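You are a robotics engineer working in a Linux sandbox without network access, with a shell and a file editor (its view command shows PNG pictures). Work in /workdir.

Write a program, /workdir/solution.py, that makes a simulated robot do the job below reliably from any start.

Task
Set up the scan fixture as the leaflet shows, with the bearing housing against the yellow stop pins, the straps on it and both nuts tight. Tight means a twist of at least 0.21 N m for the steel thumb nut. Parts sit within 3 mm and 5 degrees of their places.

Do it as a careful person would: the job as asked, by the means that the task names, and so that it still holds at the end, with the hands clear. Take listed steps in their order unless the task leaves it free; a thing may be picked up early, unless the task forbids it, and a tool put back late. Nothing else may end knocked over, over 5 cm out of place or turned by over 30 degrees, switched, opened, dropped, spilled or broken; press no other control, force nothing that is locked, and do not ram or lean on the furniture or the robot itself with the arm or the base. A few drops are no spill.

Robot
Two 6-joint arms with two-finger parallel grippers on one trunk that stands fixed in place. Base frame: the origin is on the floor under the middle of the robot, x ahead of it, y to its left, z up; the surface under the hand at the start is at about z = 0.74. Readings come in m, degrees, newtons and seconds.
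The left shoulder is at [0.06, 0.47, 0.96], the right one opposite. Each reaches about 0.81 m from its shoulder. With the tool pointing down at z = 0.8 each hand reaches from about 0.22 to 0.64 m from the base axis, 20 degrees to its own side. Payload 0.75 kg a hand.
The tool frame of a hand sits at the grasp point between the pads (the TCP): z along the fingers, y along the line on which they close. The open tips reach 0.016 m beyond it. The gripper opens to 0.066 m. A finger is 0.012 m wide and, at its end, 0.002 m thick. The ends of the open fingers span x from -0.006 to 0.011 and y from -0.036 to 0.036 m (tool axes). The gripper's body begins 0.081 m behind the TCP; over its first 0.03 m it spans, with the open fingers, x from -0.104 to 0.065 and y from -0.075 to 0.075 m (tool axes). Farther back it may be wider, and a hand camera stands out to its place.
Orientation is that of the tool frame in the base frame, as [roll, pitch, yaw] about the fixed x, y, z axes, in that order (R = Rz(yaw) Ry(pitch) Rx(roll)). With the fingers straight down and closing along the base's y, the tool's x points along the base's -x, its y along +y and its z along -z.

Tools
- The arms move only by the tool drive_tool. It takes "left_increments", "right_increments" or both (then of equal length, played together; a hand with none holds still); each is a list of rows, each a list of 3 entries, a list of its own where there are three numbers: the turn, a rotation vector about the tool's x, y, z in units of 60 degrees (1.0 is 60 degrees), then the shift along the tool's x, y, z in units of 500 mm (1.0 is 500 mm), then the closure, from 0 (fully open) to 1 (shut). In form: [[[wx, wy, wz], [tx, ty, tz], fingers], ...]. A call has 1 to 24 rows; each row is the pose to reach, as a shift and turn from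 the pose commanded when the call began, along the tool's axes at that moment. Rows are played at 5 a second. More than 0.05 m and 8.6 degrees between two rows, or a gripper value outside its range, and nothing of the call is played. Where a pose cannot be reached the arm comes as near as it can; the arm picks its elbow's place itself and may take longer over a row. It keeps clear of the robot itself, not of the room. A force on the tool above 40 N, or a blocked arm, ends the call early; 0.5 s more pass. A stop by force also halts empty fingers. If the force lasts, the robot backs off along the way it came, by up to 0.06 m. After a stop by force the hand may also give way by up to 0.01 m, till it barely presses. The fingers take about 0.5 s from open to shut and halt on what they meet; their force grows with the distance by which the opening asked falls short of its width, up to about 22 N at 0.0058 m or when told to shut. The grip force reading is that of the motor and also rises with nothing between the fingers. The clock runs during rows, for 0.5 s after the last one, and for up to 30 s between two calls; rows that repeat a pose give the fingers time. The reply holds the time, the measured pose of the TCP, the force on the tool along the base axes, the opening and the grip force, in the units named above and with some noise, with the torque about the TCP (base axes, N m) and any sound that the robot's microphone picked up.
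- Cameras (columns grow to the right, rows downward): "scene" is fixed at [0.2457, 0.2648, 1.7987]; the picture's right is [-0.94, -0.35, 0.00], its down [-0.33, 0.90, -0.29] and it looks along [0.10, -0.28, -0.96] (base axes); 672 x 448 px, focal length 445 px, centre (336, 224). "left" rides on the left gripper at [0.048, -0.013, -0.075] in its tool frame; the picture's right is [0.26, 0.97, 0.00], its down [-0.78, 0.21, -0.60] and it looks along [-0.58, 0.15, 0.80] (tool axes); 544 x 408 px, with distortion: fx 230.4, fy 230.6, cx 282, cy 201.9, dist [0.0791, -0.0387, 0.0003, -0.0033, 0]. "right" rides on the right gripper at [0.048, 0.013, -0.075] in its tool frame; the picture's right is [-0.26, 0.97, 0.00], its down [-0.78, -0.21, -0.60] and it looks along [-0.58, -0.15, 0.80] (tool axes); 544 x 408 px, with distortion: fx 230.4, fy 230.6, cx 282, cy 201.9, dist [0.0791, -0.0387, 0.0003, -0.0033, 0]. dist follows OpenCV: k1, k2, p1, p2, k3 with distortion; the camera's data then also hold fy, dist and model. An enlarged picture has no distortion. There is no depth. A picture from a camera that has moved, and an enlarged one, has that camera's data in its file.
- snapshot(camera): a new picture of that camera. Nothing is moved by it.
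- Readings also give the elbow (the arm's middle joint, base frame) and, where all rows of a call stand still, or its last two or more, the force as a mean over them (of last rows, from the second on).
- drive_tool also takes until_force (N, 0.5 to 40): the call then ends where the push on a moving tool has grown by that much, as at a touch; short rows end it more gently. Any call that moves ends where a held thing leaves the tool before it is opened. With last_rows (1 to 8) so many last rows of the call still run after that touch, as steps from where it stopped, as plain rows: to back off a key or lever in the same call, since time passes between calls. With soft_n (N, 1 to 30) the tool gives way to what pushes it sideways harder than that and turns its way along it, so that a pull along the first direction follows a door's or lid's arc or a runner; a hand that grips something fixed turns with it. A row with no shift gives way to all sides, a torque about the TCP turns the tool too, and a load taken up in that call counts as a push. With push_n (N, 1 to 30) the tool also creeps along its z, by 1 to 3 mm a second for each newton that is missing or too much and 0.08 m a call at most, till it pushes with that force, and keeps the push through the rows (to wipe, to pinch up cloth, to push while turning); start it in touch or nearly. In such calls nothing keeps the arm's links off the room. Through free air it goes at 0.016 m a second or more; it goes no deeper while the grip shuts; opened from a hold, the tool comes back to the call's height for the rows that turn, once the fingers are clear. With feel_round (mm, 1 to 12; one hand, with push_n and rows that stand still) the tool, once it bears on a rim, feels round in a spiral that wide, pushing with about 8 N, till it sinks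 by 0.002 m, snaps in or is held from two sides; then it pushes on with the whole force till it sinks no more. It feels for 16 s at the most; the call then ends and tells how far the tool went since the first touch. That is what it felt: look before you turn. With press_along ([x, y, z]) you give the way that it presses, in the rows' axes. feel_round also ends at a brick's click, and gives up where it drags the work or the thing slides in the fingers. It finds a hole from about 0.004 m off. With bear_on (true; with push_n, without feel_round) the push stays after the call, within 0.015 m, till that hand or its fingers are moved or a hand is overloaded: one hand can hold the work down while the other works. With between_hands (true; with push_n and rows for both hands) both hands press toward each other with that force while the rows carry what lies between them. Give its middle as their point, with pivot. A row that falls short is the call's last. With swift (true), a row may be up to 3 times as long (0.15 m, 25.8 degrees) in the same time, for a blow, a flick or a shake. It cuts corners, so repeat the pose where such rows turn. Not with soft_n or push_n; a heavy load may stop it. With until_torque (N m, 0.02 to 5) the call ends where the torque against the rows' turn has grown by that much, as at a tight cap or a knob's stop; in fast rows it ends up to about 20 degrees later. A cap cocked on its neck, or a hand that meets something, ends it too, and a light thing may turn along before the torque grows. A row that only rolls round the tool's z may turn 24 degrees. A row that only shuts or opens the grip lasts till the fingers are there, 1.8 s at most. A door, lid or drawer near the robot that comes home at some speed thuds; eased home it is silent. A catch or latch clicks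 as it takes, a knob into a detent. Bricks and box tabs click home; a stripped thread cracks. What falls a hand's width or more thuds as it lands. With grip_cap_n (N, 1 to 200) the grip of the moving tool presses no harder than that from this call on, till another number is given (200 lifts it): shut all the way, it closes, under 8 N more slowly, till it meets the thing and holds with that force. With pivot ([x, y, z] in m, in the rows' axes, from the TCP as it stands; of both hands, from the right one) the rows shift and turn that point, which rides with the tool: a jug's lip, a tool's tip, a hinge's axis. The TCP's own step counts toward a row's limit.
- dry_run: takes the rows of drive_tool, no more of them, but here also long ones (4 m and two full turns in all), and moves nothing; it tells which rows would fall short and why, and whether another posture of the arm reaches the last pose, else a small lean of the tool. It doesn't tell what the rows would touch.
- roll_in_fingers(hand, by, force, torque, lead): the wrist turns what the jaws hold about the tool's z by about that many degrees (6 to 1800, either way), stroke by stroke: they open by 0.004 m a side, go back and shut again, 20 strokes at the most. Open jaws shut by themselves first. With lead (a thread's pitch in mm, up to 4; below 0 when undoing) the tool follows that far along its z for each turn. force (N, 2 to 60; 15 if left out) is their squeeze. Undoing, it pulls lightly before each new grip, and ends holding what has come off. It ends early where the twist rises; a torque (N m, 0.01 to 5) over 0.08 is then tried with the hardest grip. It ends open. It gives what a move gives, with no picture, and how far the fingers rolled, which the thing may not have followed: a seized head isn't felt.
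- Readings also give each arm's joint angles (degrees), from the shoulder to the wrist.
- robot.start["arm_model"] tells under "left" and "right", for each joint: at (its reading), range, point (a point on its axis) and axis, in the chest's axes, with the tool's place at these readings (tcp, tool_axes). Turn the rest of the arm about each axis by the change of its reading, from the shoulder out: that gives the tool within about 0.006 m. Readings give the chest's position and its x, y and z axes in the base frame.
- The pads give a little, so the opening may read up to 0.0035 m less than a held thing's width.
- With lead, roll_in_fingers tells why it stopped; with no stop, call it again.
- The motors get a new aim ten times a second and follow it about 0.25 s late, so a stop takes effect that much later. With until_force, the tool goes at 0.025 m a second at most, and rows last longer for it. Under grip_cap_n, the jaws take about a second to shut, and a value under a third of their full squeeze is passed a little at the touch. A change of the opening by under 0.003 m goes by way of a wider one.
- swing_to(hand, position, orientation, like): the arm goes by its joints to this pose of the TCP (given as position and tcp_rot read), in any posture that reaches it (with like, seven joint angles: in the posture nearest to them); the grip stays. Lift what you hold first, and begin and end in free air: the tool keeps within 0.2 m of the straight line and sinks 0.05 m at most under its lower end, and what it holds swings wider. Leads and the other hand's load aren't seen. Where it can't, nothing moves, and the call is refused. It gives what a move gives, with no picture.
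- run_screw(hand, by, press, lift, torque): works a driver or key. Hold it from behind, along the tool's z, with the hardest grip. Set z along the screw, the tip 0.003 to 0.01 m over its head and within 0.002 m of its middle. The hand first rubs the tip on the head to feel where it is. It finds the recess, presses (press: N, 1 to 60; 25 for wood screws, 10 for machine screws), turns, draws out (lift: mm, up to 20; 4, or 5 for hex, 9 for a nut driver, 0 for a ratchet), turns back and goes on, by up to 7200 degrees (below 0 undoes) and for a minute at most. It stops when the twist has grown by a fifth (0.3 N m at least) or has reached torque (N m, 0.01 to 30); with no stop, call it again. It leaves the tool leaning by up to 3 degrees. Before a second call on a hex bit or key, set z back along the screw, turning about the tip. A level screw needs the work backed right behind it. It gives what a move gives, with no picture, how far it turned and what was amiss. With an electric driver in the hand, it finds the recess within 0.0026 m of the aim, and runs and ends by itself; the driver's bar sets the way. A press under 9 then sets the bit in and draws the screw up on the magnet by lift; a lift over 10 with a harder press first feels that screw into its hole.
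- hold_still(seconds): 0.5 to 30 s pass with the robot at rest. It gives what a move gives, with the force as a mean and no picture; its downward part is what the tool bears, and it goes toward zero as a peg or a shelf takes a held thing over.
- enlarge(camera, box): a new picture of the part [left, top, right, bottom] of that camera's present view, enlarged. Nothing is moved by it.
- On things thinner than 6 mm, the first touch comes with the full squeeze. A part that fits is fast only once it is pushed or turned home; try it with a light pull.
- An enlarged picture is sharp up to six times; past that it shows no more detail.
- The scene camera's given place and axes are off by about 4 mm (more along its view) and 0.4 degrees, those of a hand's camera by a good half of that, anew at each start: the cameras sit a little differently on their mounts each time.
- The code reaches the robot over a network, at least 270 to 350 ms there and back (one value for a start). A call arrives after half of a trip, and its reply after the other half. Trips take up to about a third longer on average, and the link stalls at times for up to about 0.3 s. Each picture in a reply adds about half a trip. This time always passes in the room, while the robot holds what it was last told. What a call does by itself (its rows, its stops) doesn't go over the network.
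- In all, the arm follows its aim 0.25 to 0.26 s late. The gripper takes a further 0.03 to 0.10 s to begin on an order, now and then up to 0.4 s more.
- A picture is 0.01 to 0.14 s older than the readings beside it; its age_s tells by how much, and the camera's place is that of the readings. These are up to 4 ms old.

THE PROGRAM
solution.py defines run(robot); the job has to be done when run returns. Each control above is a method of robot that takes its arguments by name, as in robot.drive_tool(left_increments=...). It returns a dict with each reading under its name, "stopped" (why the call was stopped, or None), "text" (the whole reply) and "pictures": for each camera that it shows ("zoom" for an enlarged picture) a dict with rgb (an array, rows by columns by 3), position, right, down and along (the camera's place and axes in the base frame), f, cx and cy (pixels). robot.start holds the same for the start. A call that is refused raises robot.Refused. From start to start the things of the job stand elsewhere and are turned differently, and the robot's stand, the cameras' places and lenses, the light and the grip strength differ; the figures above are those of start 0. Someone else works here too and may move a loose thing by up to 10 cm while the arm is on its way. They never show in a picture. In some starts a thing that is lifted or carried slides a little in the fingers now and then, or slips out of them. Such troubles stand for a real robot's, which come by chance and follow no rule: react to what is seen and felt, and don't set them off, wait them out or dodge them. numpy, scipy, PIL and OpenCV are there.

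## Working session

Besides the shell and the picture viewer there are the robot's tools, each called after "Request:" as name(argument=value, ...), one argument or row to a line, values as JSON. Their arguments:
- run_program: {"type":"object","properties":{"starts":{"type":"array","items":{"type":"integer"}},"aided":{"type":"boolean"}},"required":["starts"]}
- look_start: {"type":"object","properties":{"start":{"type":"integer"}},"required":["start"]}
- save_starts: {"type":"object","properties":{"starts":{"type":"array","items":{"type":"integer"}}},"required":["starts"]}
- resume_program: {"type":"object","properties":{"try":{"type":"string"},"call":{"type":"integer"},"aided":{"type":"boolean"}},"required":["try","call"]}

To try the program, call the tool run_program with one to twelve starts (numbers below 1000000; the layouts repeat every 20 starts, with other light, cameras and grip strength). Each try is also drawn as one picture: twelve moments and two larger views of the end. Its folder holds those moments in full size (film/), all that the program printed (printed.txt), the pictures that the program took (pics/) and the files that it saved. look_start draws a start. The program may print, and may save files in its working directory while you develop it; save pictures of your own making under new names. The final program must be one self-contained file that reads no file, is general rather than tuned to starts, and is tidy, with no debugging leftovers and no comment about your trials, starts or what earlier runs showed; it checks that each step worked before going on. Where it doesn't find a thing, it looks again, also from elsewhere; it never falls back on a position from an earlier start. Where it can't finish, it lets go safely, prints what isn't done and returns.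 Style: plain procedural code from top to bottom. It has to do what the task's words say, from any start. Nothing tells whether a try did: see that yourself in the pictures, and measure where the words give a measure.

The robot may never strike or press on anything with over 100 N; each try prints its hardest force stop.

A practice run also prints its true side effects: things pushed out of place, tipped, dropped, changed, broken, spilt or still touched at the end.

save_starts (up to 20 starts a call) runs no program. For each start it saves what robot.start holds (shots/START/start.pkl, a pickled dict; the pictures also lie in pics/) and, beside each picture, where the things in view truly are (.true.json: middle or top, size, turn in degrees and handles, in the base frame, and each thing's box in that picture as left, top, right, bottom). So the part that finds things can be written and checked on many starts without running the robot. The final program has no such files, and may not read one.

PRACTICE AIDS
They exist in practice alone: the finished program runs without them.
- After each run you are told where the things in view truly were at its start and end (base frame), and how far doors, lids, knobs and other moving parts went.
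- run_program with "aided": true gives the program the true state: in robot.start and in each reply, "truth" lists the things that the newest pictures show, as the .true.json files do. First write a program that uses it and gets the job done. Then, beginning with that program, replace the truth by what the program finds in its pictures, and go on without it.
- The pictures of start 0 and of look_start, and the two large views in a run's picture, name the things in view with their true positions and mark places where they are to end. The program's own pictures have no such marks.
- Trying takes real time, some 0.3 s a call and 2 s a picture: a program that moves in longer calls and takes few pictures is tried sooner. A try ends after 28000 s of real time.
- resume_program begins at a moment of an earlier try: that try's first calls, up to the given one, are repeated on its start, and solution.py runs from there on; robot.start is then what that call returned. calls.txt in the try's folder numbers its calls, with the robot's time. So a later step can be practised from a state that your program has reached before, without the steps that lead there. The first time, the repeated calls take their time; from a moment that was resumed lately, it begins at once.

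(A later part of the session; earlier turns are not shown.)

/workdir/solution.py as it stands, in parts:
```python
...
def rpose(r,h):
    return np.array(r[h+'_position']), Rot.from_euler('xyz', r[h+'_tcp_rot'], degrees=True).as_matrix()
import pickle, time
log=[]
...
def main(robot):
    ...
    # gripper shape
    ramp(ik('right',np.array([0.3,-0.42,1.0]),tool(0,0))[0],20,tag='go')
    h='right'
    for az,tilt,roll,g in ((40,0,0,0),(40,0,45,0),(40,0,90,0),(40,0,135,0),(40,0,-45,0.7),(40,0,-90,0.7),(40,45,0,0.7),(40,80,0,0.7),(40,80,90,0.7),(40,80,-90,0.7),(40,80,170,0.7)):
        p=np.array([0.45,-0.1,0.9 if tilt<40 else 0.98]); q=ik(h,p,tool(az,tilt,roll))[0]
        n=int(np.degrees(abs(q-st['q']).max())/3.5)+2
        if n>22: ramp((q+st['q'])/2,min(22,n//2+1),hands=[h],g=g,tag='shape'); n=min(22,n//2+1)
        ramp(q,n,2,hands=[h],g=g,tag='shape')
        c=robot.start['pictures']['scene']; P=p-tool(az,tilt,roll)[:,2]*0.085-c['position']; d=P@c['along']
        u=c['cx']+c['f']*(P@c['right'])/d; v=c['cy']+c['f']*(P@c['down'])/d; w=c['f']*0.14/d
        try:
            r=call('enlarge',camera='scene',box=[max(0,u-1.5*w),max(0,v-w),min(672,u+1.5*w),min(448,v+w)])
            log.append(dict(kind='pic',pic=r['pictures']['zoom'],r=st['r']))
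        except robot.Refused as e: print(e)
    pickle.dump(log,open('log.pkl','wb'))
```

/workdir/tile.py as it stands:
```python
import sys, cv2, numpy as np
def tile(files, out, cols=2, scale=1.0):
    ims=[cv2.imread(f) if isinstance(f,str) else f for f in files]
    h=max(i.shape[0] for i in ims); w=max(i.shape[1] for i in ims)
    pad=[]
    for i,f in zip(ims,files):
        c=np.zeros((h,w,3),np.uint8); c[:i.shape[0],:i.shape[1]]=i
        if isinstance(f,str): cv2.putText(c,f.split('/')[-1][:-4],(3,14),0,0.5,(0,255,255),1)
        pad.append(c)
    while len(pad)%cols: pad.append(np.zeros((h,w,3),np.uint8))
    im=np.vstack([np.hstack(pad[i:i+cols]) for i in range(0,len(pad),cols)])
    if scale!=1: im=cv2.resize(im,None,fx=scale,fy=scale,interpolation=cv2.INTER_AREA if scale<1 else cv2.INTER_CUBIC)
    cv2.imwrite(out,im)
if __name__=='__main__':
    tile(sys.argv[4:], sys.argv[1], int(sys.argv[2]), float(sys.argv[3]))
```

View /tmp/a.png

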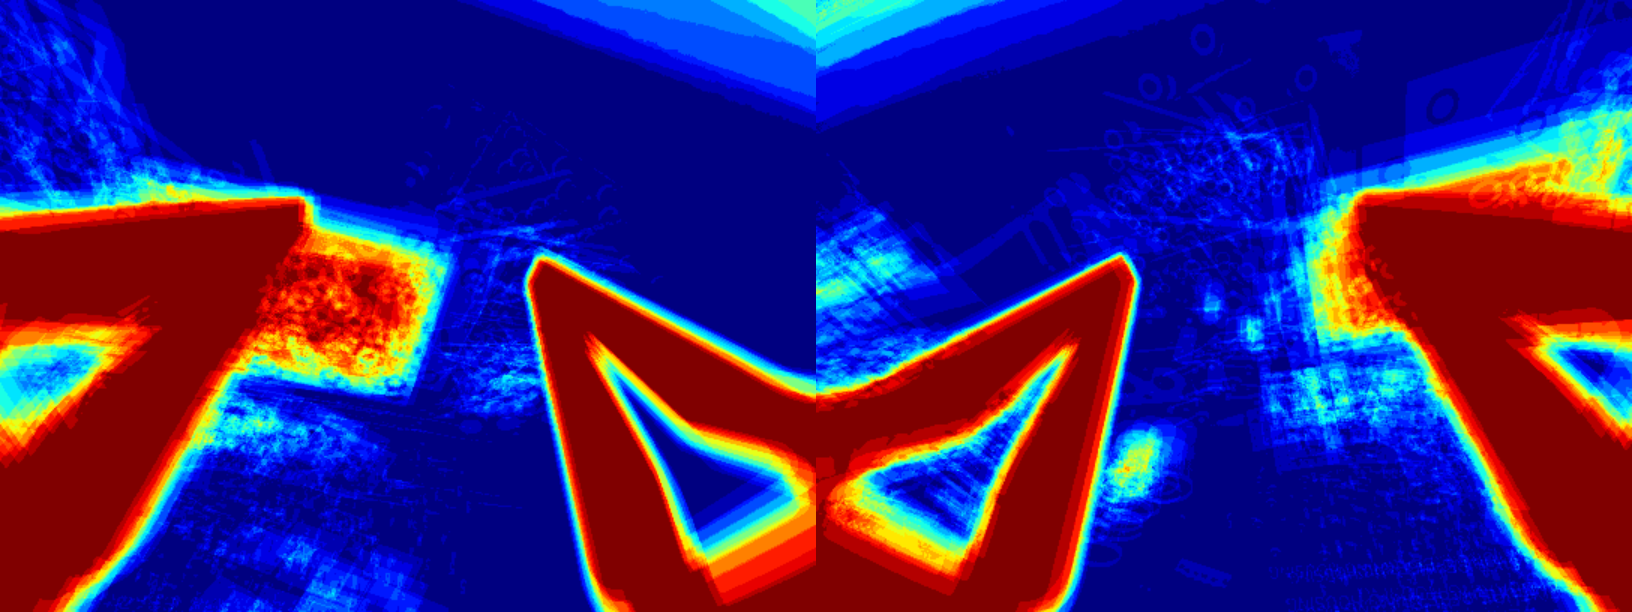

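```bash
cd /workdir
cat > dev/core.py <<'EOF'
"""Sets up scan fixture 4 (bearing housing) as its leaflet shows.

All places are in the world frame: the base frame, shifted so that the middle of the hole plate lies at PLATE.
Each hand camera is calibrated against the plate, which gives the true pose of the hand from the joint readings.
"""
import cv2
import numpy as np
from scipy.optimize import least_squares
from scipy.spatial.transform import Rotation

# ---------------------------------------------------------------- the robot

SIDE = {'left': 1.0, 'right': -1.0}
OTHER = {'left': 'right', 'right': 'left'}
UPPER_ARM = np.array([0.05955, 0.0, 0.3])
FOREARM = 0.3
HAND = 0.1997
STRETCH = 0.601
FULL_OPENING = 0.066
UP = np.array([0.0, 0.0, 1.0])

# Arm errors: joint zeros, base shift, base tilt, camera shift, camera turn, link lengths, give under gravity.
ERROR_PRIOR = np.r_[np.radians([1, 1, 1, 3, 3, 4]), [0.01] * 3, [0.002] * 2, [0.004] * 3, [0.004] * 3,
                    [0.002] * 2, np.radians([0.03, 0.1, 0.3, 0.3])]

S = {}


class Trouble(Exception):
    """A step did not work."""


def rot(vector):
    return cv2.Rodrigues(np.asarray(vector, float))[0]


def rotvec(matrix):
    return Rotation.from_matrix(matrix).as_rotvec()


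def about_y(angle):
    c, s = np.cos(angle), np.sin(angle)
    return np.array([[c, 0, s], [0, 1, 0], [-s, 0, c]])


def about_z(angle):
    c, s = np.cos(angle), np.sin(angle)
    return np.array([[c, -s, 0], [s, c, 0], [0, 0, 1]])


def unit(vector):
    return vector / (np.linalg.norm(vector, axis=-1, keepdims=True) + 1e-12)


def wrap(angle, period=2 * np.pi):
    return (angle + period / 2) % period - period / 2


def shoulder(hand):
    return np.array([0.06, 0.47 * SIDE[hand], 0.96])


def bearing(hand, point):
    return np.arctan2(point[1] - shoulder(hand)[1], point[0] - shoulder(hand)[0])


def tool_axes(heading, lean):
    """Fingers down, then leaning towards the heading; the jaws close level and across it."""
    return about_z(heading) @ about_y(np.pi - lean)


def chain(hand, q, longer=(0.0, 0.0)):
    """Tool place, tool axes, and a point on and the direction of each joint axis."""
    m = -SIDE[hand]
    r1 = about_z(m * q[0])
    r2 = r1 @ about_y(q[1])
    r3 = r2 @ about_y(q[2])
    r5 = r3 @ about_z(m * q[3]) @ about_y(q[4])
    r6 = r5 @ about_z(m * q[5])
    top = shoulder(hand)
    elbow = top + r2 @ UPPER_ARM + r2[:, 2] * longer[0]
    wrist = elbow + r3[:, 2] * (FOREARM + longer[1])
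    points = np.array([top, top, elbow, wrist, wrist, wrist])
    axes = np.array([m * UP, r2[:, 1], r3[:, 1], m * r3[:, 2], r5[:, 1], m * r6[:, 2]])
    return wrist + r6[:, 2] * HAND, r6, points, axes


def nominal_joints(hand, place, axes):
    m = -SIDE[hand]
    w = place - axes[:, 2] * HAND - shoulder(hand)
    heading = np.arctan2(w[1], w[0])
    upper = np.linalg.norm(UPPER_ARM)
    crank = np.arctan2(UPPER_ARM[0], UPPER_ARM[2])
    bend = np.arccos(np.clip((w @ w - upper ** 2 - FOREARM ** 2) / (2 * upper * FOREARM), -1, 0.995))
    lift = np.arctan2(np.hypot(w[0], w[1]), w[2]) - np.arctan2(FOREARM * np.sin(bend), upper + FOREARM * np.cos(bend))
    wrist = (about_z(heading) @ about_y(lift + bend)).T @ axes
    return np.array([m * heading, lift - crank, bend + crank, m * np.arctan2(wrist[1, 2], wrist[0, 2]),
                     np.arccos(np.clip(wrist[2, 2], -1, 1)), m * np.arctan2(wrist[2, 1], -wrist[2, 0])])


def gravity_torques(hand, q):
    place, axes, points, joint_axes = chain(hand, q)
    masses = np.array([0.8, 0.85, 0.85])
    centres = np.array([(points[0] + points[2]) / 2, (points[2] + points[3]) / 2,
                        points[3] + axes @ [-0.015, 0, 0.085]])
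    carried = masses * (np.array([1, 2, 5]) >= np.arange(6)[:, None])
    moment = carried @ centres - carried.sum(1)[:, None] * points
    return 9.81 * (moment[:, 0] * joint_axes[:, 1] - moment[:, 1] * joint_axes[:, 0])


def camera_pose(hand, q, errors=None, torques=None):
    """True pose of the hand camera at these joint readings."""
    e = S[hand]['errors'] if errors is None else errors
    torques = gravity_torques(hand, q) if torques is None else torques
    place, axes = chain(hand, q + e[:6] + np.r_[0, e[19:23], 0] * torques, e[17:19])[:2]
    tilt = rot([e[9], e[10], 0])
    mount = S[hand]['mount']
    place = place + axes @ (mount[0] + e[11:14]) - shoulder(hand)
    return shoulder(hand) + e[6:9] + tilt @ place, tilt @ axes @ rot(e[14:17]) @ mount[1]


def tool_pose(hand, q=None):
    """True pose of the tool at these joint readings, or as it stands."""
    place, axes = camera_pose(hand, S[hand]['q'] if q is None else q)
    seen = S[hand]['seen_mount']
    axes = axes @ seen[1].T
    return place - axes @ seen[0], axes


def joints_for(hand, place, axes):
    """The joint readings at which the tool truly has this pose."""
    q = nominal_joints(hand, place, axes)
    for _ in range(4):
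        is_place, is_axes = tool_pose(hand, q)
        read_place, read_axes = chain(hand, q)[:2]
        q = nominal_joints(hand, read_place + place - is_place, axes @ is_axes.T @ read_axes)
    return q


def take_readings(reply):
    """Joint angles, sharpened with the finer reading of the tool's pose."""
    S['reply'] = reply
    for hand in SIDE:
        q = np.radians(np.delete(reply[hand + '_joint angles'], 2))
        place, axes, points, joint_axes = chain(hand, q)
        read_axes = Rotation.from_euler('xyz', reply[hand + '_tcp_rot'], degrees=True).as_matrix()
        weight = np.repeat([10.0, 1.0], 3)
        jacobian = np.hstack([np.cross(joint_axes, place - points), joint_axes]).T * weight[:, None]
        miss = np.r_[reply[hand + '_position'] - place, rotvec(read_axes @ axes.T)] * weight
        S[hand]['q'] = q + np.linalg.solve(jacobian.T @ jacobian + np.eye(6), jacobian.T @ miss)
        S[hand]['opening'] = reply[hand + '_opening']


# ---------------------------------------------------------------- moving

def droop(hand, q):
    """How far each joint hangs from its aim, and how much more it trails because of friction."""
    g = gravity_torques(hand, q)
    hang = np.radians([0, 0.1, -0.09, 0, -0.1, 0] + np.array([0, 0.145, 0.17, 0.5, 0.78, 0]) * g)
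    drag = np.radians([0.27, 0, 0, 0.08, 0.02, 0.25] + np.array([0, 0.098, 0.1, 0.3, 0.3, 0]) * np.abs(g))
    return hang + S[hand]['bias'], drag


def send(hand, aims, closure=None, **options):
    """Plays joint aims as rows, in as many calls as they need. Returns why it was stopped, if it was."""
    arm = S[hand]
    if closure is not None:
        arm['closure'] = float(np.clip(closure, 0, 1))
    poses = [chain(hand, arm['aim'])[:2]]
    joints = [arm['aim']]
    for aim in aims:
        last, new = joints[-1], chain(hand, aim)
        parts = int(max(np.linalg.norm(new[0] - poses[-1][0]) / 0.045,
                        np.linalg.norm(rotvec(new[1] @ poses[-1][1].T)) / np.radians(8))) + 1
        joints += [last + (aim - last) * k / parts for k in range(1, parts + 1)]
        poses += [chain(hand, q)[:2] for q in joints[-parts:]]
    for first in range(0, len(poses) - 1, 24):
        place, axes = poses[first]
        rows = [[(np.degrees(rotvec(axes.T @ r)) / 60).tolist(), (axes.T @ (p - place) / 0.5).tolist(), arm['closure']]
                for p, r in poses[first + 1:first + 25]]
        reply = S['robot'].drive_tool(**{hand + '_increments': rows}, **options)
        take_readings(reply)
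        arm['aim'] = joints[first + len(rows)]
        if reply['stopped']:
            trace('stopped', hand, reply['stopped'])
            arm['aim'] = arm['q'] - droop(hand, arm['q'])[0]
            arm['synced'] = False
            return reply['stopped']
    return None


def follow(hand, path, closure=None, rest=1, **options):
    """Leads the joints along a path of readings, aiming past their droop and friction, and ends with friction slack."""
    aims, last, push = [], S[hand]['q'], np.zeros(6)
    for q in path:
        hang, drag = droop(hand, q)
        push = np.clip(push + (q - last) / np.radians(0.12), -1, 1)
        aims.append(q - hang + push * drag)
        last = q
    aims += [aims[-1]] * rest + [q - hang + 0.4 * push * drag]
    return send(hand, aims, closure, **options)


def line(hand, start, end, step=0.03):
    """Joint readings along the straight way between two true poses."""
    turn = rotvec(start[1].T @ end[1])
    count = int(max(np.linalg.norm(end[0] - start[0]) / step, np.linalg.norm(turn) / np.radians(7))) + 1
    return [joints_for(hand, start[0] + (end[0] - start[0]) * k / count, start[1] @ rot(turn * k / count))
            for k in range(1, count + 1)]


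def move(hand, *poses, step=0.03, closure=None, **options):
    path, last = [], tool_pose(hand)
    for pose in poses:
        path += line(hand, last, pose, step)
        last = pose
    return follow(hand, path, closure, **options)


def synchronise(hand):
    """Makes the arm's aim known again; the hand must be in free air."""
    arm = S[hand]
    if arm['synced']:
        return
    aim = arm['q'] - droop(hand, arm['q'])[0]
    place, axes = chain(hand, aim)[:2]
    take_readings(S['robot'].swing_to(hand=hand, position=place.tolist(),
                                      orientation=Rotation.from_matrix(axes).as_euler('xyz', degrees=True).tolist()))
    arm['aim'], arm['synced'] = aim, True


def set_opening(hand, width, **options):
    send(hand, [S[hand]['aim']] * 2, 1 - width / FULL_OPENING, **options)


def begin(robot):
    S.clear()
    S.update(robot=robot)
    for hand in SIDE:
        S[hand] = dict(errors=np.zeros(len(ERROR_PRIOR)), bias=np.zeros(6), closure=0.0, synced=False, views=[])
    take_readings(robot.start)
    for hand, arm in ((hand, S[hand]) for hand in SIDE):
        place, axes = chain(hand, arm['q'])[:2]
        camera = given_pose(robot.start['pictures'][hand])
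        arm['mount'] = arm['seen_mount'] = (axes.T @ (camera[0] - place), axes.T @ camera[1])
        arm['aim'] = arm['q'] - droop(hand, arm['q'])[0]

EOF
cat > dev/plate.py <<'EOF'

# ---------------------------------------------------------------- pictures

def given_pose(picture):
    u, _, v = np.linalg.svd(np.stack([picture['right'], picture['down'], picture['along']], 1))
    return np.array(picture['position'], float), u @ v


def project(picture, points, pose=None):
    place, axes = picture['pose'] if pose is None else pose
    local = (points - place) @ axes
    depth = np.maximum(local[..., 2], 1e-3)
    x, y = local[..., 0] / depth, local[..., 1] / depth
    if picture.get('dist') is not None:
        k1, k2, p1, p2, k3 = picture['dist']
        r2 = np.minimum(x * x + y * y, 2.6)
        grow = 1 + r2 * (k1 + r2 * (k2 + r2 * k3))
        x, y = (x * grow + 2 * p1 * x * y + p2 * (r2 + 2 * x * x), y * grow + 2 * p2 * x * y + p1 * (r2 + 2 * y * y))
    return np.stack([picture['cx'] - 0.5 + picture['f'] * x,
                     picture['cy'] - 0.5 + picture.get('fy', picture['f']) * y], -1)


def sample(image, pixels, outside=np.nan):
    """Values of a float image at an array of pixels."""
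    grid = np.clip(pixels.reshape(-1, pixels.shape[-2], 2), -9, 9000).astype(np.float32)
    values = cv2.remap(image, grid[..., 0], grid[..., 1], cv2.INTER_LINEAR,
                       borderMode=cv2.BORDER_CONSTANT, borderValue=(outside,) * 4)
    return values.reshape(pixels.shape[:-1] + image.shape[2:])


def level_grid(centre, half, step):
    """Points of a level plane round a centre."""
    x, y = np.meshgrid(np.arange(-half[0], half[0], step), np.arange(-half[1], half[1], step), indexing='ij')
    return centre + np.stack([x, y, 0 * x], -1)


def photograph(camera, box=None):
    robot = S['robot']
    reply = robot.snapshot(camera=camera) if box is None else robot.enlarge(camera=camera, box=box)
    picture = dict(reply['pictures'][camera if box is None else 'zoom'], camera=camera)
    picture['image'] = cv2.GaussianBlur(picture['rgb'].astype(np.float32), (0, 0), 0.7)
    picture['pose'] = given_pose(picture)
    if camera in SIDE:
        arm = S[camera]
        axes = picture['pose'][1] @ arm['mount'][1].T
        picture['q'] = nominal_joints(camera, picture['pose'][0] - axes @ arm['mount'][0], axes)
        picture['pose'] = camera_pose(camera, picture['q'])
        picture['opening'] = arm['opening']
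    trace_picture(picture)
    return picture


# ---------------------------------------------------------------- the plate

TABLE = 0.74
PLATE = np.array([0.56, 0.0, 0.755])
PITCH = 0.04
RINGS = {(-2, 3): 'white', (2, 3): 'white', (-2, -3): 'white', (2, -3): 'white', (2, 1): 'yellow', (2, -1): 'yellow',
         (1, 2): 'yellow', (1, 0): 'red', (-1, 1): 'red', (-1, -1): 'red'}
GRID = [(row, column) for row in range(-2, 3) for column in range(-3, 4)]
HOLES = PLATE + PITCH * np.c_[GRID, np.zeros(len(GRID))]
HOLE_MARKS = np.array([RINGS.get(cell, 'plain') for cell in GRID])
HOLE_RADIUS, RING_INNER, RING_OUTER = 0.0043, 0.0096, 0.0129


def circle(count):
    angles = np.linspace(0, 2 * np.pi, count, endpoint=False)
    return np.stack([np.cos(angles), np.sin(angles), 0 * angles], 1)


def disc(half, radius):
    y, x = np.mgrid[-half:half + 1, -half:half + 1]
    return np.clip(radius + 0.5 - np.hypot(x, y), 0, 1).astype(np.float32)


def shifted(pose, change):
    return pose[0] + change[:3], rot(change[3:6]) @ pose[1]


def plate_marks(picture):
    """Rings and holes that the picture shows, as places in the plate's plane and their kinds."""
    grid = level_grid(PLATE, (0.17, 0.21), 0.001)
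    top = sample(picture['image'], project(picture, grid), 0)
    light = np.log(top.max(2) + 12)
    band = disc(16, 12.3) - disc(16, 10.2) > 0.5
    places, kinds = [], []
    for template, least in ((disc(16, 13) - disc(16, 9.5) - 0.6 * disc(16, 4.3), 0.55), (-disc(9, 4.3), 0.7)):
        size = len(template)
        match = cv2.matchTemplate(light, template, cv2.TM_CCOEFF_NORMED)
        for i, j in np.argwhere((match > least) & (match >= cv2.dilate(match, np.ones((15, 15))))):
            place = grid[i + size // 2, j + size // 2]
            if light[i:i + size, j:j + size].std() < 0.05 or any(np.linalg.norm(place - p) < 0.012 for p in places):
                continue
            kind = 'plain'
            if size == len(band):
                red, green, blue = np.median(top[i:i + size, j:j + size][band], 0) + 1
                kind = 'white' if blue > 0.7 * red else 'yellow' if green > 0.55 * red else 'red'
            places.append(place)
            kinds.append(kind)
    return np.array(places), np.array(kinds)


def match_plate(picture):
    """A rough camera pose from the plate's marks, for a camera that may be off by several degrees."""
    places, kinds = plate_marks(picture)
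    if len(places) < 5:
        return None
    eye = picture['pose'][0]
    rays = unit(places - eye)
    unlike = np.where((kinds[:, None] == HOLE_MARKS) | (kinds[:, None] == 'plain'), 0, 1)
    weight = np.where(kinds == 'plain', 1, 2.5)

    def landing(change):
        way, start = rays @ rot(change[3:]).T, eye + change[:3]
        return start + way * ((PLATE[2] - start[2]) / np.minimum(way[:, 2], -0.02))[:, None]

    def gaps(change):
        return np.linalg.norm(landing(change)[:, None] - HOLES, axis=2) + unlike

    def merit(change, width):
        return weight @ np.exp(-(gaps(change).min(1) / width) ** 2)

    tries = []
    for i, j in np.argwhere((kinds[:, None] == HOLE_MARKS) & (kinds[:, None] != 'plain')):
        towards = unit(HOLES[j] - eye)
        swing = np.cross(rays[i], towards)
        if np.linalg.norm(swing) > 0.25:
            continue
        change = max((np.r_[0, 0, 0, rotvec(rot(towards * roll) @ rot(swing))]
                      for roll in np.radians(np.arange(-10.5, 11, 1.5))), key=lambda c: merit(c, 0.008))
        for limit in (0.012, 0.008, 0.004):
            gap = gaps(change)
            near, partner = gap.min(1) < limit, HOLES[gap.argmin(1)]
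            change = least_squares(
                lambda c: np.r_[(landing(c) - partner)[near, :2].ravel() / 0.001, c[:3] / 0.01, c[3:] / 0.08],
                change, loss='soft_l1', max_nfev=8).x
        tries.append((merit(change, 0.003), change))
    best = max(tries, key=lambda t: t[0], default=(0, None))
    return shifted(picture['pose'], best[1]) if best[0] > 8 else None


def fit_plate(picture, pose):
    """Fits the camera pose to the edges of the rings and holes. Returns the pose and its root information."""
    around = circle(24)
    rims = [(hole, kind) for hole, mark in zip(HOLES, HOLE_MARKS) for kind in range(1 if mark == 'plain' else 3)]
    kind = np.repeat([k for _, k in rims], len(around))
    outward = np.tile(around, (len(rims), 1))
    centres = np.repeat([hole for hole, _ in rims], len(around), 0)
    radius = np.array([HOLE_RADIUS, RING_INNER, RING_OUTER])
    sign = np.array([1, 1, -1])[kind]
    light = np.where(picture['hidden'], np.nan, picture['image'].max(2)) if 'hidden' in picture else picture['image'].max(2)
    steps = np.linspace(-1, 1, 17)
    change = np.zeros(9)

    def rim_pixels(c, push=0.0):
        return project(picture, centres + outward * (radius + c[6:])[kind][:, None] + push, shifted(pose, c))

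    for reach in (0.002, 0.0012, 0.001):
        pixels = rim_pixels(change)
        normal = unit(rim_pixels(change, np.cross(UP, outward) * 1e-4) - pixels)[:, ::-1] * [1, -1]
        span = (normal * (rim_pixels(change, outward * reach) - pixels)).sum(1)
        across = normal * (np.sign(span) * np.maximum(np.abs(span), 1.5))[:, None]
        profile = sample(light, pixels[:, None] + across[:, None] * steps[:, None])
        slope = np.nan_to_num((profile[:, 2:] - profile[:, :-2]) * sign[:, None])
        contrast = np.nan_to_num(sign * (profile[:, -2:].mean(1) - profile[:, :2].mean(1)) / (profile.mean(1) + 10))
        good = (slope.argmax(1) % 14 > 0) & (contrast > 0.2)
        if good.sum() < 60:
            return None
        peak = np.maximum(slope - 0.5 * slope.max(1, keepdims=True), 0) + 1e-9
        edges = pixels + across * (peak @ steps[1:-1] / peak.sum(1))[:, None]
        fit = least_squares(
            lambda c: np.r_[((rim_pixels(c) - edges) * normal).sum(1)[good], c[:3] / 0.02, c[3:6] / 0.05, c[6:] / 0.002],
            change, loss='cauchy', f_scale=0.3, x_scale=np.repeat([0.001, 0.01, 0.001], 3), max_nfev=12)
        change = fit.x
    if (np.abs(fit.fun) < 0.5).sum() < max(80, 0.5 * good.sum()):
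        return None
    spread = np.linalg.inv(fit.jac.T @ fit.jac)[:6, :6] * 0.5 ** 2 + np.diag(np.repeat([0.0002, 0.0005], 3) ** 2)
    return shifted(pose, change), np.linalg.cholesky(np.linalg.inv(spread)).T


def pose_gap(first, second):
    return np.r_[first[0] - second[0], cv2.Rodrigues(first[1] @ second[1].T)[0].ravel()]


def learn_from_plate(picture, rough=False):
    """Adds a hand picture of the plate to the arm's calibration, and gives the picture its measured pose."""
    hand, arm = picture['camera'], S[picture['camera']]
    start = match_plate(picture) if rough else picture['pose']
    fit = fit_plate(picture, start) if start else None
    if fit is None:
        return False
    trace('plate', hand, pose_gap(fit[0], picture['pose']) * np.repeat([1000, 57.3], 3))
    arm['views'].append((picture['q'], gravity_torques(hand, picture['q'])) + fit)

    def misses(errors):
        return np.concatenate([weight @ pose_gap(camera_pose(hand, q, errors, torques), pose)
                               for q, torques, pose, weight in arm['views']] + [errors / ERROR_PRIOR])

    arm['errors'] = least_squares(misses, arm['errors'], x_scale=ERROR_PRIOR, max_nfev=6).x
    picture['pose'] = fit[0]
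    return True

EOF
cat > dev/trace.py <<'EOF'

import pickle
LOG = []
np.set_printoptions(precision=2, suppress=True, linewidth=200)
def trace(*a):
    print('%6.1f' % S['reply']['t'], *a)
def trace_picture(p):
    LOG.append({k: v for k, v in p.items() if k not in ('image', 'hidden')})
    LOG[-1]['t'] = S['reply']['t']; LOG[-1]['tag'] = S.get('tag')
    if p['camera'] in SIDE: LOG[-1]['arm'] = {k: S[p['camera']].get(k) for k in ('errors', 'mount', 'seen_mount', 'held')}
def save_log():
    pickle.dump(LOG, open('log.pkl', 'wb'))
EOF
cat > dev/e3.py <<'EOF'
def lean_for(hand, p, heading, least=0):
    for lean in np.radians(np.arange(least, 60, 1.0)):
        if np.linalg.norm(p - tool_axes(heading, lean)[:, 2] * HAND - shoulder(hand)) < 0.595: return lean
def run(robot):
    try: main(robot)
    finally: save_log()
def main(robot):
    begin(robot)
    truth = robot.start['truth']
    for h in SIDE:
        synchronise(h)
        move(h, (np.array([0.3, 0.42 * SIDE[h], 1.0]), tool_axes(0, 0)))
    for h in SIDE:
        s = SIDE[h]
        S['tag'] = 'cal'
        for x, y, z, da, lean in ((0.44, 0.12, 0.92, 0, 0), (0.50, 0.12, 0.89, -25, 3), (0.54, 0.03, 0.88, 0, 32), (0.60, 0.12, 0.88, -10, 28), (0.42, 0.03, 0.88, 40, 10), (0.45, 0.28, 0.90, -30, 10)):
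            p = np.array([x, y * s, z]); R = tool_axes(bearing(h, p) + np.radians(da) * s, np.radians(lean))
            move(h, (p, R)); trace('arrive', (tool_pose(h)[0] - p) * 1000)
            learn_from_plate(photograph(h), True)
        print(np.degrees(S[h]['errors'][:6]), S[h]['errors'][6:19] * 1000, np.degrees(S[h]['errors'][19:]))
        S['tag'] = 'finger'
        move(h, (np.array([0.33, 0.42 * s, 0.92]), tool_axes(0.5*s, 0)), (np.array([0.30, 0.55 * s, 0.80]), tool_axes(0.5*s, 0)))
        for w in (0.066, 0.05, 0.036, 0.024, 0.015, 0.0):
            set_opening(h, w); trace('open', w, S[h]['opening']); photograph(h)
            photograph(h, [180, 90, 384, 243])
        set_opening(h, 0.066)
        move(h, (np.array([0.33, 0.42 * s, 0.92]), tool_axes(0, 0)))
        done = set()
        if h == 'right':
            truth.append(dict(name='nut', centre=[0.542, -0.297, 0.746], foot_top_z=[0.74, 0.752]))
        for t in truth:
            c = np.array(t['centre'])
            if c[1] * s < 0 or t['name'] in done: continue
            done.add(t['name']); S['tag'] = t['name']
            for da, lean, up in ((0, 0, 0.04), (30, 30, 0.03), (-30, 25, 0.05)):
                p = np.r_[c[:2], max(t['foot_top_z'][1] + up, 0.835)]
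                hd = bearing(h, p) + np.radians(da)
                R = tool_axes(hd, lean_for(h, p, hd, lean))
                p = p - np.array([np.cos(hd), np.sin(hd), 0]) * 0.03
                move(h, (tool_pose(h)[0] + [0, 0, 0.03], tool_pose(h)[1]), (p + [0, 0, 0.03], R), (p, R)); trace('arrive', (tool_pose(h)[0] - p) * 1000)
                pic = photograph(h)
                u, v = project(pic, c); w = 140 if 'housing' in t['name'] else 70
                u = np.clip(u, w, 544 - w); v = np.clip(v, w * .75, 408 - w * .75)
                photograph(h, [u - w, v - w * .75, u + w, v + w * .75])
        if h == 'right':
            S['tag'] = 'stud'
            for da, lean in ((0, 3), (30, 30), (-30, 25)):
                c = np.array([0.52, -0.1, 0.80]); p = c + [0, 0, 0.055]; hd = bearing(h, p) + np.radians(da)
                p = p - np.array([np.cos(hd), np.sin(hd), 0]) * 0.03; R = tool_axes(hd, lean_for(h, p, hd, lean))
                move(h, (p + [0, 0, 0.03], R), (p, R))
                pic = photograph(h); learn_from_plate(pic)
                u, v = project(pic, c); w = 100
                u = np.clip(u, w, 544 - w); v = np.clip(v, w * .75, 408 - w * .75)
                photograph(h, [u - w, v - w * .75, u + w, v + w * .75])
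        move(h, (tool_pose(h)[0] + [0, 0, 0.06], tool_pose(h)[1]), (np.array([0.3, 0.42 * SIDE[h], 1.0]), tool_axes(0, 0)))
EOF
cat dev/core.py dev/plate.py dev/trace.py dev/e3.py > solution.py; python3 -c "import solution"
```

```text
(no output)
```

Request:
run_program(
  starts=[6],
  aided=true,
)

```text
start 6: the program ran to its end; ended at 228 s after 153 calls; force stops 0; side effects: none; picture: runs/008_start6/film.png
truly, at the start (base frame, m): red standoff middle [0.459, 0.324, 0.769], turned -58.0 degrees; rest button middle [0.417, 0.298, 0.762], turned -58.0 degrees; yellow stop pin middle [0.444, -0.223, 0.781], turned -76.0 degrees; red standoff middle [0.484, 0.284, 0.769], turned -58.0 degrees; rest button middle [0.442, 0.257, 0.762], turned -58.0 degrees; yellow stop pin middle [0.455, -0.27, 0.781], turned -76.0 degrees; red standoff middle [0.51, 0.243, 0.769], turned -58.0 degrees; rest button middle [0.467, 0.216, 0.762], turned -58.0 degrees; yellow stop pin middle [0.467, -0.316, 0.781], turned -76.0 degrees; white target post middle [0.395, -0.235, 0.774], turned -76.0 degrees; white target post middle [0.407, -0.282, 0.774], turned -76.0 degrees; white target post middle [0.418, -0.328, 0.774], turned -76.0 degrees; white target post middle [0.43, -0.375, 0.774], turned -76.0 degrees; bearing housing middle [0.643, 0.239, 0.76], turned -88.0 degrees; clamp sleeve middle [0.606, -0.183, 0.762], turned -97.0 degrees; green clamp strap middle [0.676, -0.212, 0.745], turned -112.0 degrees
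truly, at the end (base frame, m): red standoff middle [0.459, 0.324, 0.769], turned -58.0 degrees; rest button middle [0.417, 0.298, 0.762], turned -58.0 degrees; yellow stop pin middle [0.444, -0.223, 0.781], turned -76.0 degrees; red standoff middle [0.484, 0.284, 0.769], turned -58.0 degrees; rest button middle [0.442, 0.257, 0.762], turned -58.0 degrees; yellow stop pin middle [0.455, -0.27, 0.781], turned -76.0 degrees; red standoff middle [0.51, 0.243, 0.769], turned -58.0 degrees; rest button middle [0.467, 0.216, 0.762], turned -58.0 degrees; yellow stop pin middle [0.467, -0.316, 0.781], turned -76.0 degrees; white target post middle [0.395, -0.235, 0.774], turned -76.0 degrees; white target post middle [0.407, -0.282, 0.774], turned -76.0 degrees; white target post middle [0.418, -0.328, 0.774], turned -76.0 degrees; white target post middle [0.43, -0.375, 0.774], turned -76.0 degrees; bearing housing middle [0.643, 0.239, 0.76], turned -88.0 degrees; clamp sleeve middle [0.606, -0.183, 0.762], turned -97.0 degrees; green clamp strap middle [0.676, -0.212, 0.745], turned -112.0 degrees
 left [-0.55  1.25 -0.48 -0.03 -0.14  0.06]
  18.5 arrive [-0.68 -0.42 -0.18]
  18.5 plate left [-1.71  0.57 -1.61 -0.16  0.1  -0.1 ]
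  21.3 arrive [0.56 1.31 0.18]
  21.3 plate left [-0.19 -0.37  0.09 -0.07 -0.07  0.  ]
  24.6 arrive [-2.91 -1.84  2.27]
  24.6 plate left [ 0.42 -0.02 -0.23  0.04  0.04  0.01]
  28.3 arrive [-0.63  0.62  0.92]
  28.3 plate left [ 1.09 -0.07  0.07 -0.04  0.16 -0.05]
[-0.09  0.37  0.16  0.18  2.53 -2.98] [11.44 -1.35  0.86  1.17 -1.61  2.12 -1.8  -4.9  -1.86 -0.89  0.23 -0.92 -0.58] [-0.01 -0.02 -0.02 -0.07]
  35.4 open 0.066 0.0658
  37.9 open 0.05 0.0499
  40.5 open 0.036 0.036
  42.9 open 0.024 0.0239
  45.4 open 0.015 0.0148
  48.0 open 0.0 0.0
  56.6 arrive [1.16 0.23 1.17]
  61.1 arrive [ 1.63 -0.49  1.18]
  65.9 arrive [-0.29  0.18  1.47]
  70.0 arrive [ 0.24 -0.93  1.13]
  74.3 arrive [-1.    0.93  0.63]
  79.2 arrive [ 2.04 -0.07  1.12]
  83.8 arrive [-0.81  1.73 -0.32]
  88.1 arrive [-0.3  -1.61 -0.24]
  92.9 arrive [-0.87 -0.08  0.54]
 102.0 arrive [-0.96 -1.48  2.5 ]
 102.0 plate right [ 2.18 -0.31  1.07  1.36  0.17 -1.07]
 104.8 arrive [ 0.03 -0.42  2.29]
 104.8 plate right [ 0.03  0.   -0.48  0.07  0.05  0.04]
 108.0 arrive [-0.5   1.57 -1.05]
 108.0 plate right [-0.34  0.17 -0.53 -0.   -0.11  0.03]
 110.7 arrive [ 0.66 -2.01  1.58]
 110.7 plate right [-0.1   0.1  -0.53 -0.05  0.04  0.03]
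 114.1 arrive [-1.79  2.05  0.24]
 114.1 plate right [ 0.07  0.14  0.51  0.03  0.02 -0.02]
 117.9 arrive [ 0.02 -0.53  1.24]
 117.9 plate right [-0.3   0.22  0.02 -0.11  0.08 -0.01]
[-0.26 -0.04  0.03  0.83 -0.57  0.64] [ 1.31  0.29 -0.71  2.11  3.08  0.8  -1.01 -1.09 -1.22 -2.9   0.1  -0.13 -0.33] [-0.01 -0.01  0.08 -0.05]
 125.0 open 0.066 0.0658
 127.4 open 0.05 0.05
 129.8 open 0.036 0.036
 132.3 open 0.024 0.0241
 134.8 open 0.015 0.0151
 137.3 open 0.0 0.0001
 146.1 arrive [ 1.04 -0.14  1.59]
 150.6 arrive [-1.39  0.09 -0.08]
 155.6 arrive [ 1.2  -1.39  2.1 ]
 159.8 arrive [ 0.92 -0.05  1.54]
 164.4 arrive [-1.49  1.48  1.11]
 169.2 arrive [-1.14  1.61  0.45]
 174.1 arrive [-0.37  0.18 -0.57]
 178.4 arrive [-1.56 -0.47  0.23]
 183.3 arrive [ 0.65 -0.24  0.19]
 187.1 arrive [ 1.04 -3.6  -0.93]
 191.2 arrive [-0.82 -0.53 -0.78]
 196.1 arrive [-0.15 -1.22  0.36]
 200.5 arrive [0.08 0.29 1.38]
 204.9 arrive [0.08 1.05 1.61]
 209.9 arrive [ 0.63 -0.59  0.57]
 214.1 plate right [-0.1  -0.05 -0.1   0.01  0.03  0.  ]
 218.1 plate right [-0.09  0.21  0.07 -0.01 -0.    0.  ]
 222.6 plate right [-0.41  0.09 -0.15 -0.01 -0.11 -0.  ]
```

```bash
cd /workdir; cat > dev/an.py <<'EOF'
import sys, pickle, numpy as np, cv2
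sys.path.insert(0,'/workdir')
from tile import tile
np.set_printoptions(precision=2,suppress=True,linewidth=190)
def load(run):
    L=pickle.load(open(f'/workdir/runs/{run}/log.pkl','rb'))
    for p in L: p['image']=cv2.GaussianBlur(p['rgb'].astype(np.float32),(0,0),0.7)
    return L
def bgr(p,gain=1.0): return np.clip(p['rgb'][:,:,::-1]*gain,0,255).astype('u1').copy()
EOF
cat > /tmp/t.py <<'EOF'
import sys; sys.path.insert(0,'dev')
from an import *
L=load('008_start6')
F=[p for p in L if p['tag']=='finger' and p['camera']=='right']
g=lambda p:(255*(p['rgb'][:,:,::-1]/255.)**0.6).astype('u1')
tile([g(F[i]) for i in (0,6,8,1,7,9)],'/tmp/a.png',3)
Z=[p for p in L if p['tag'] not in('finger','cal') and 'dist' not in p]
tile([bgr(p) for p in Z[:9]],'/tmp/b.png',3)
tile([bgr(p) for p in Z[9:18]],'/tmp/c.png',3)
tile([bgr(p) for p in Z[18:]],'/tmp/d.png',3)
EOF
python3 /tmp/t.py
```

```text
(no output)
```

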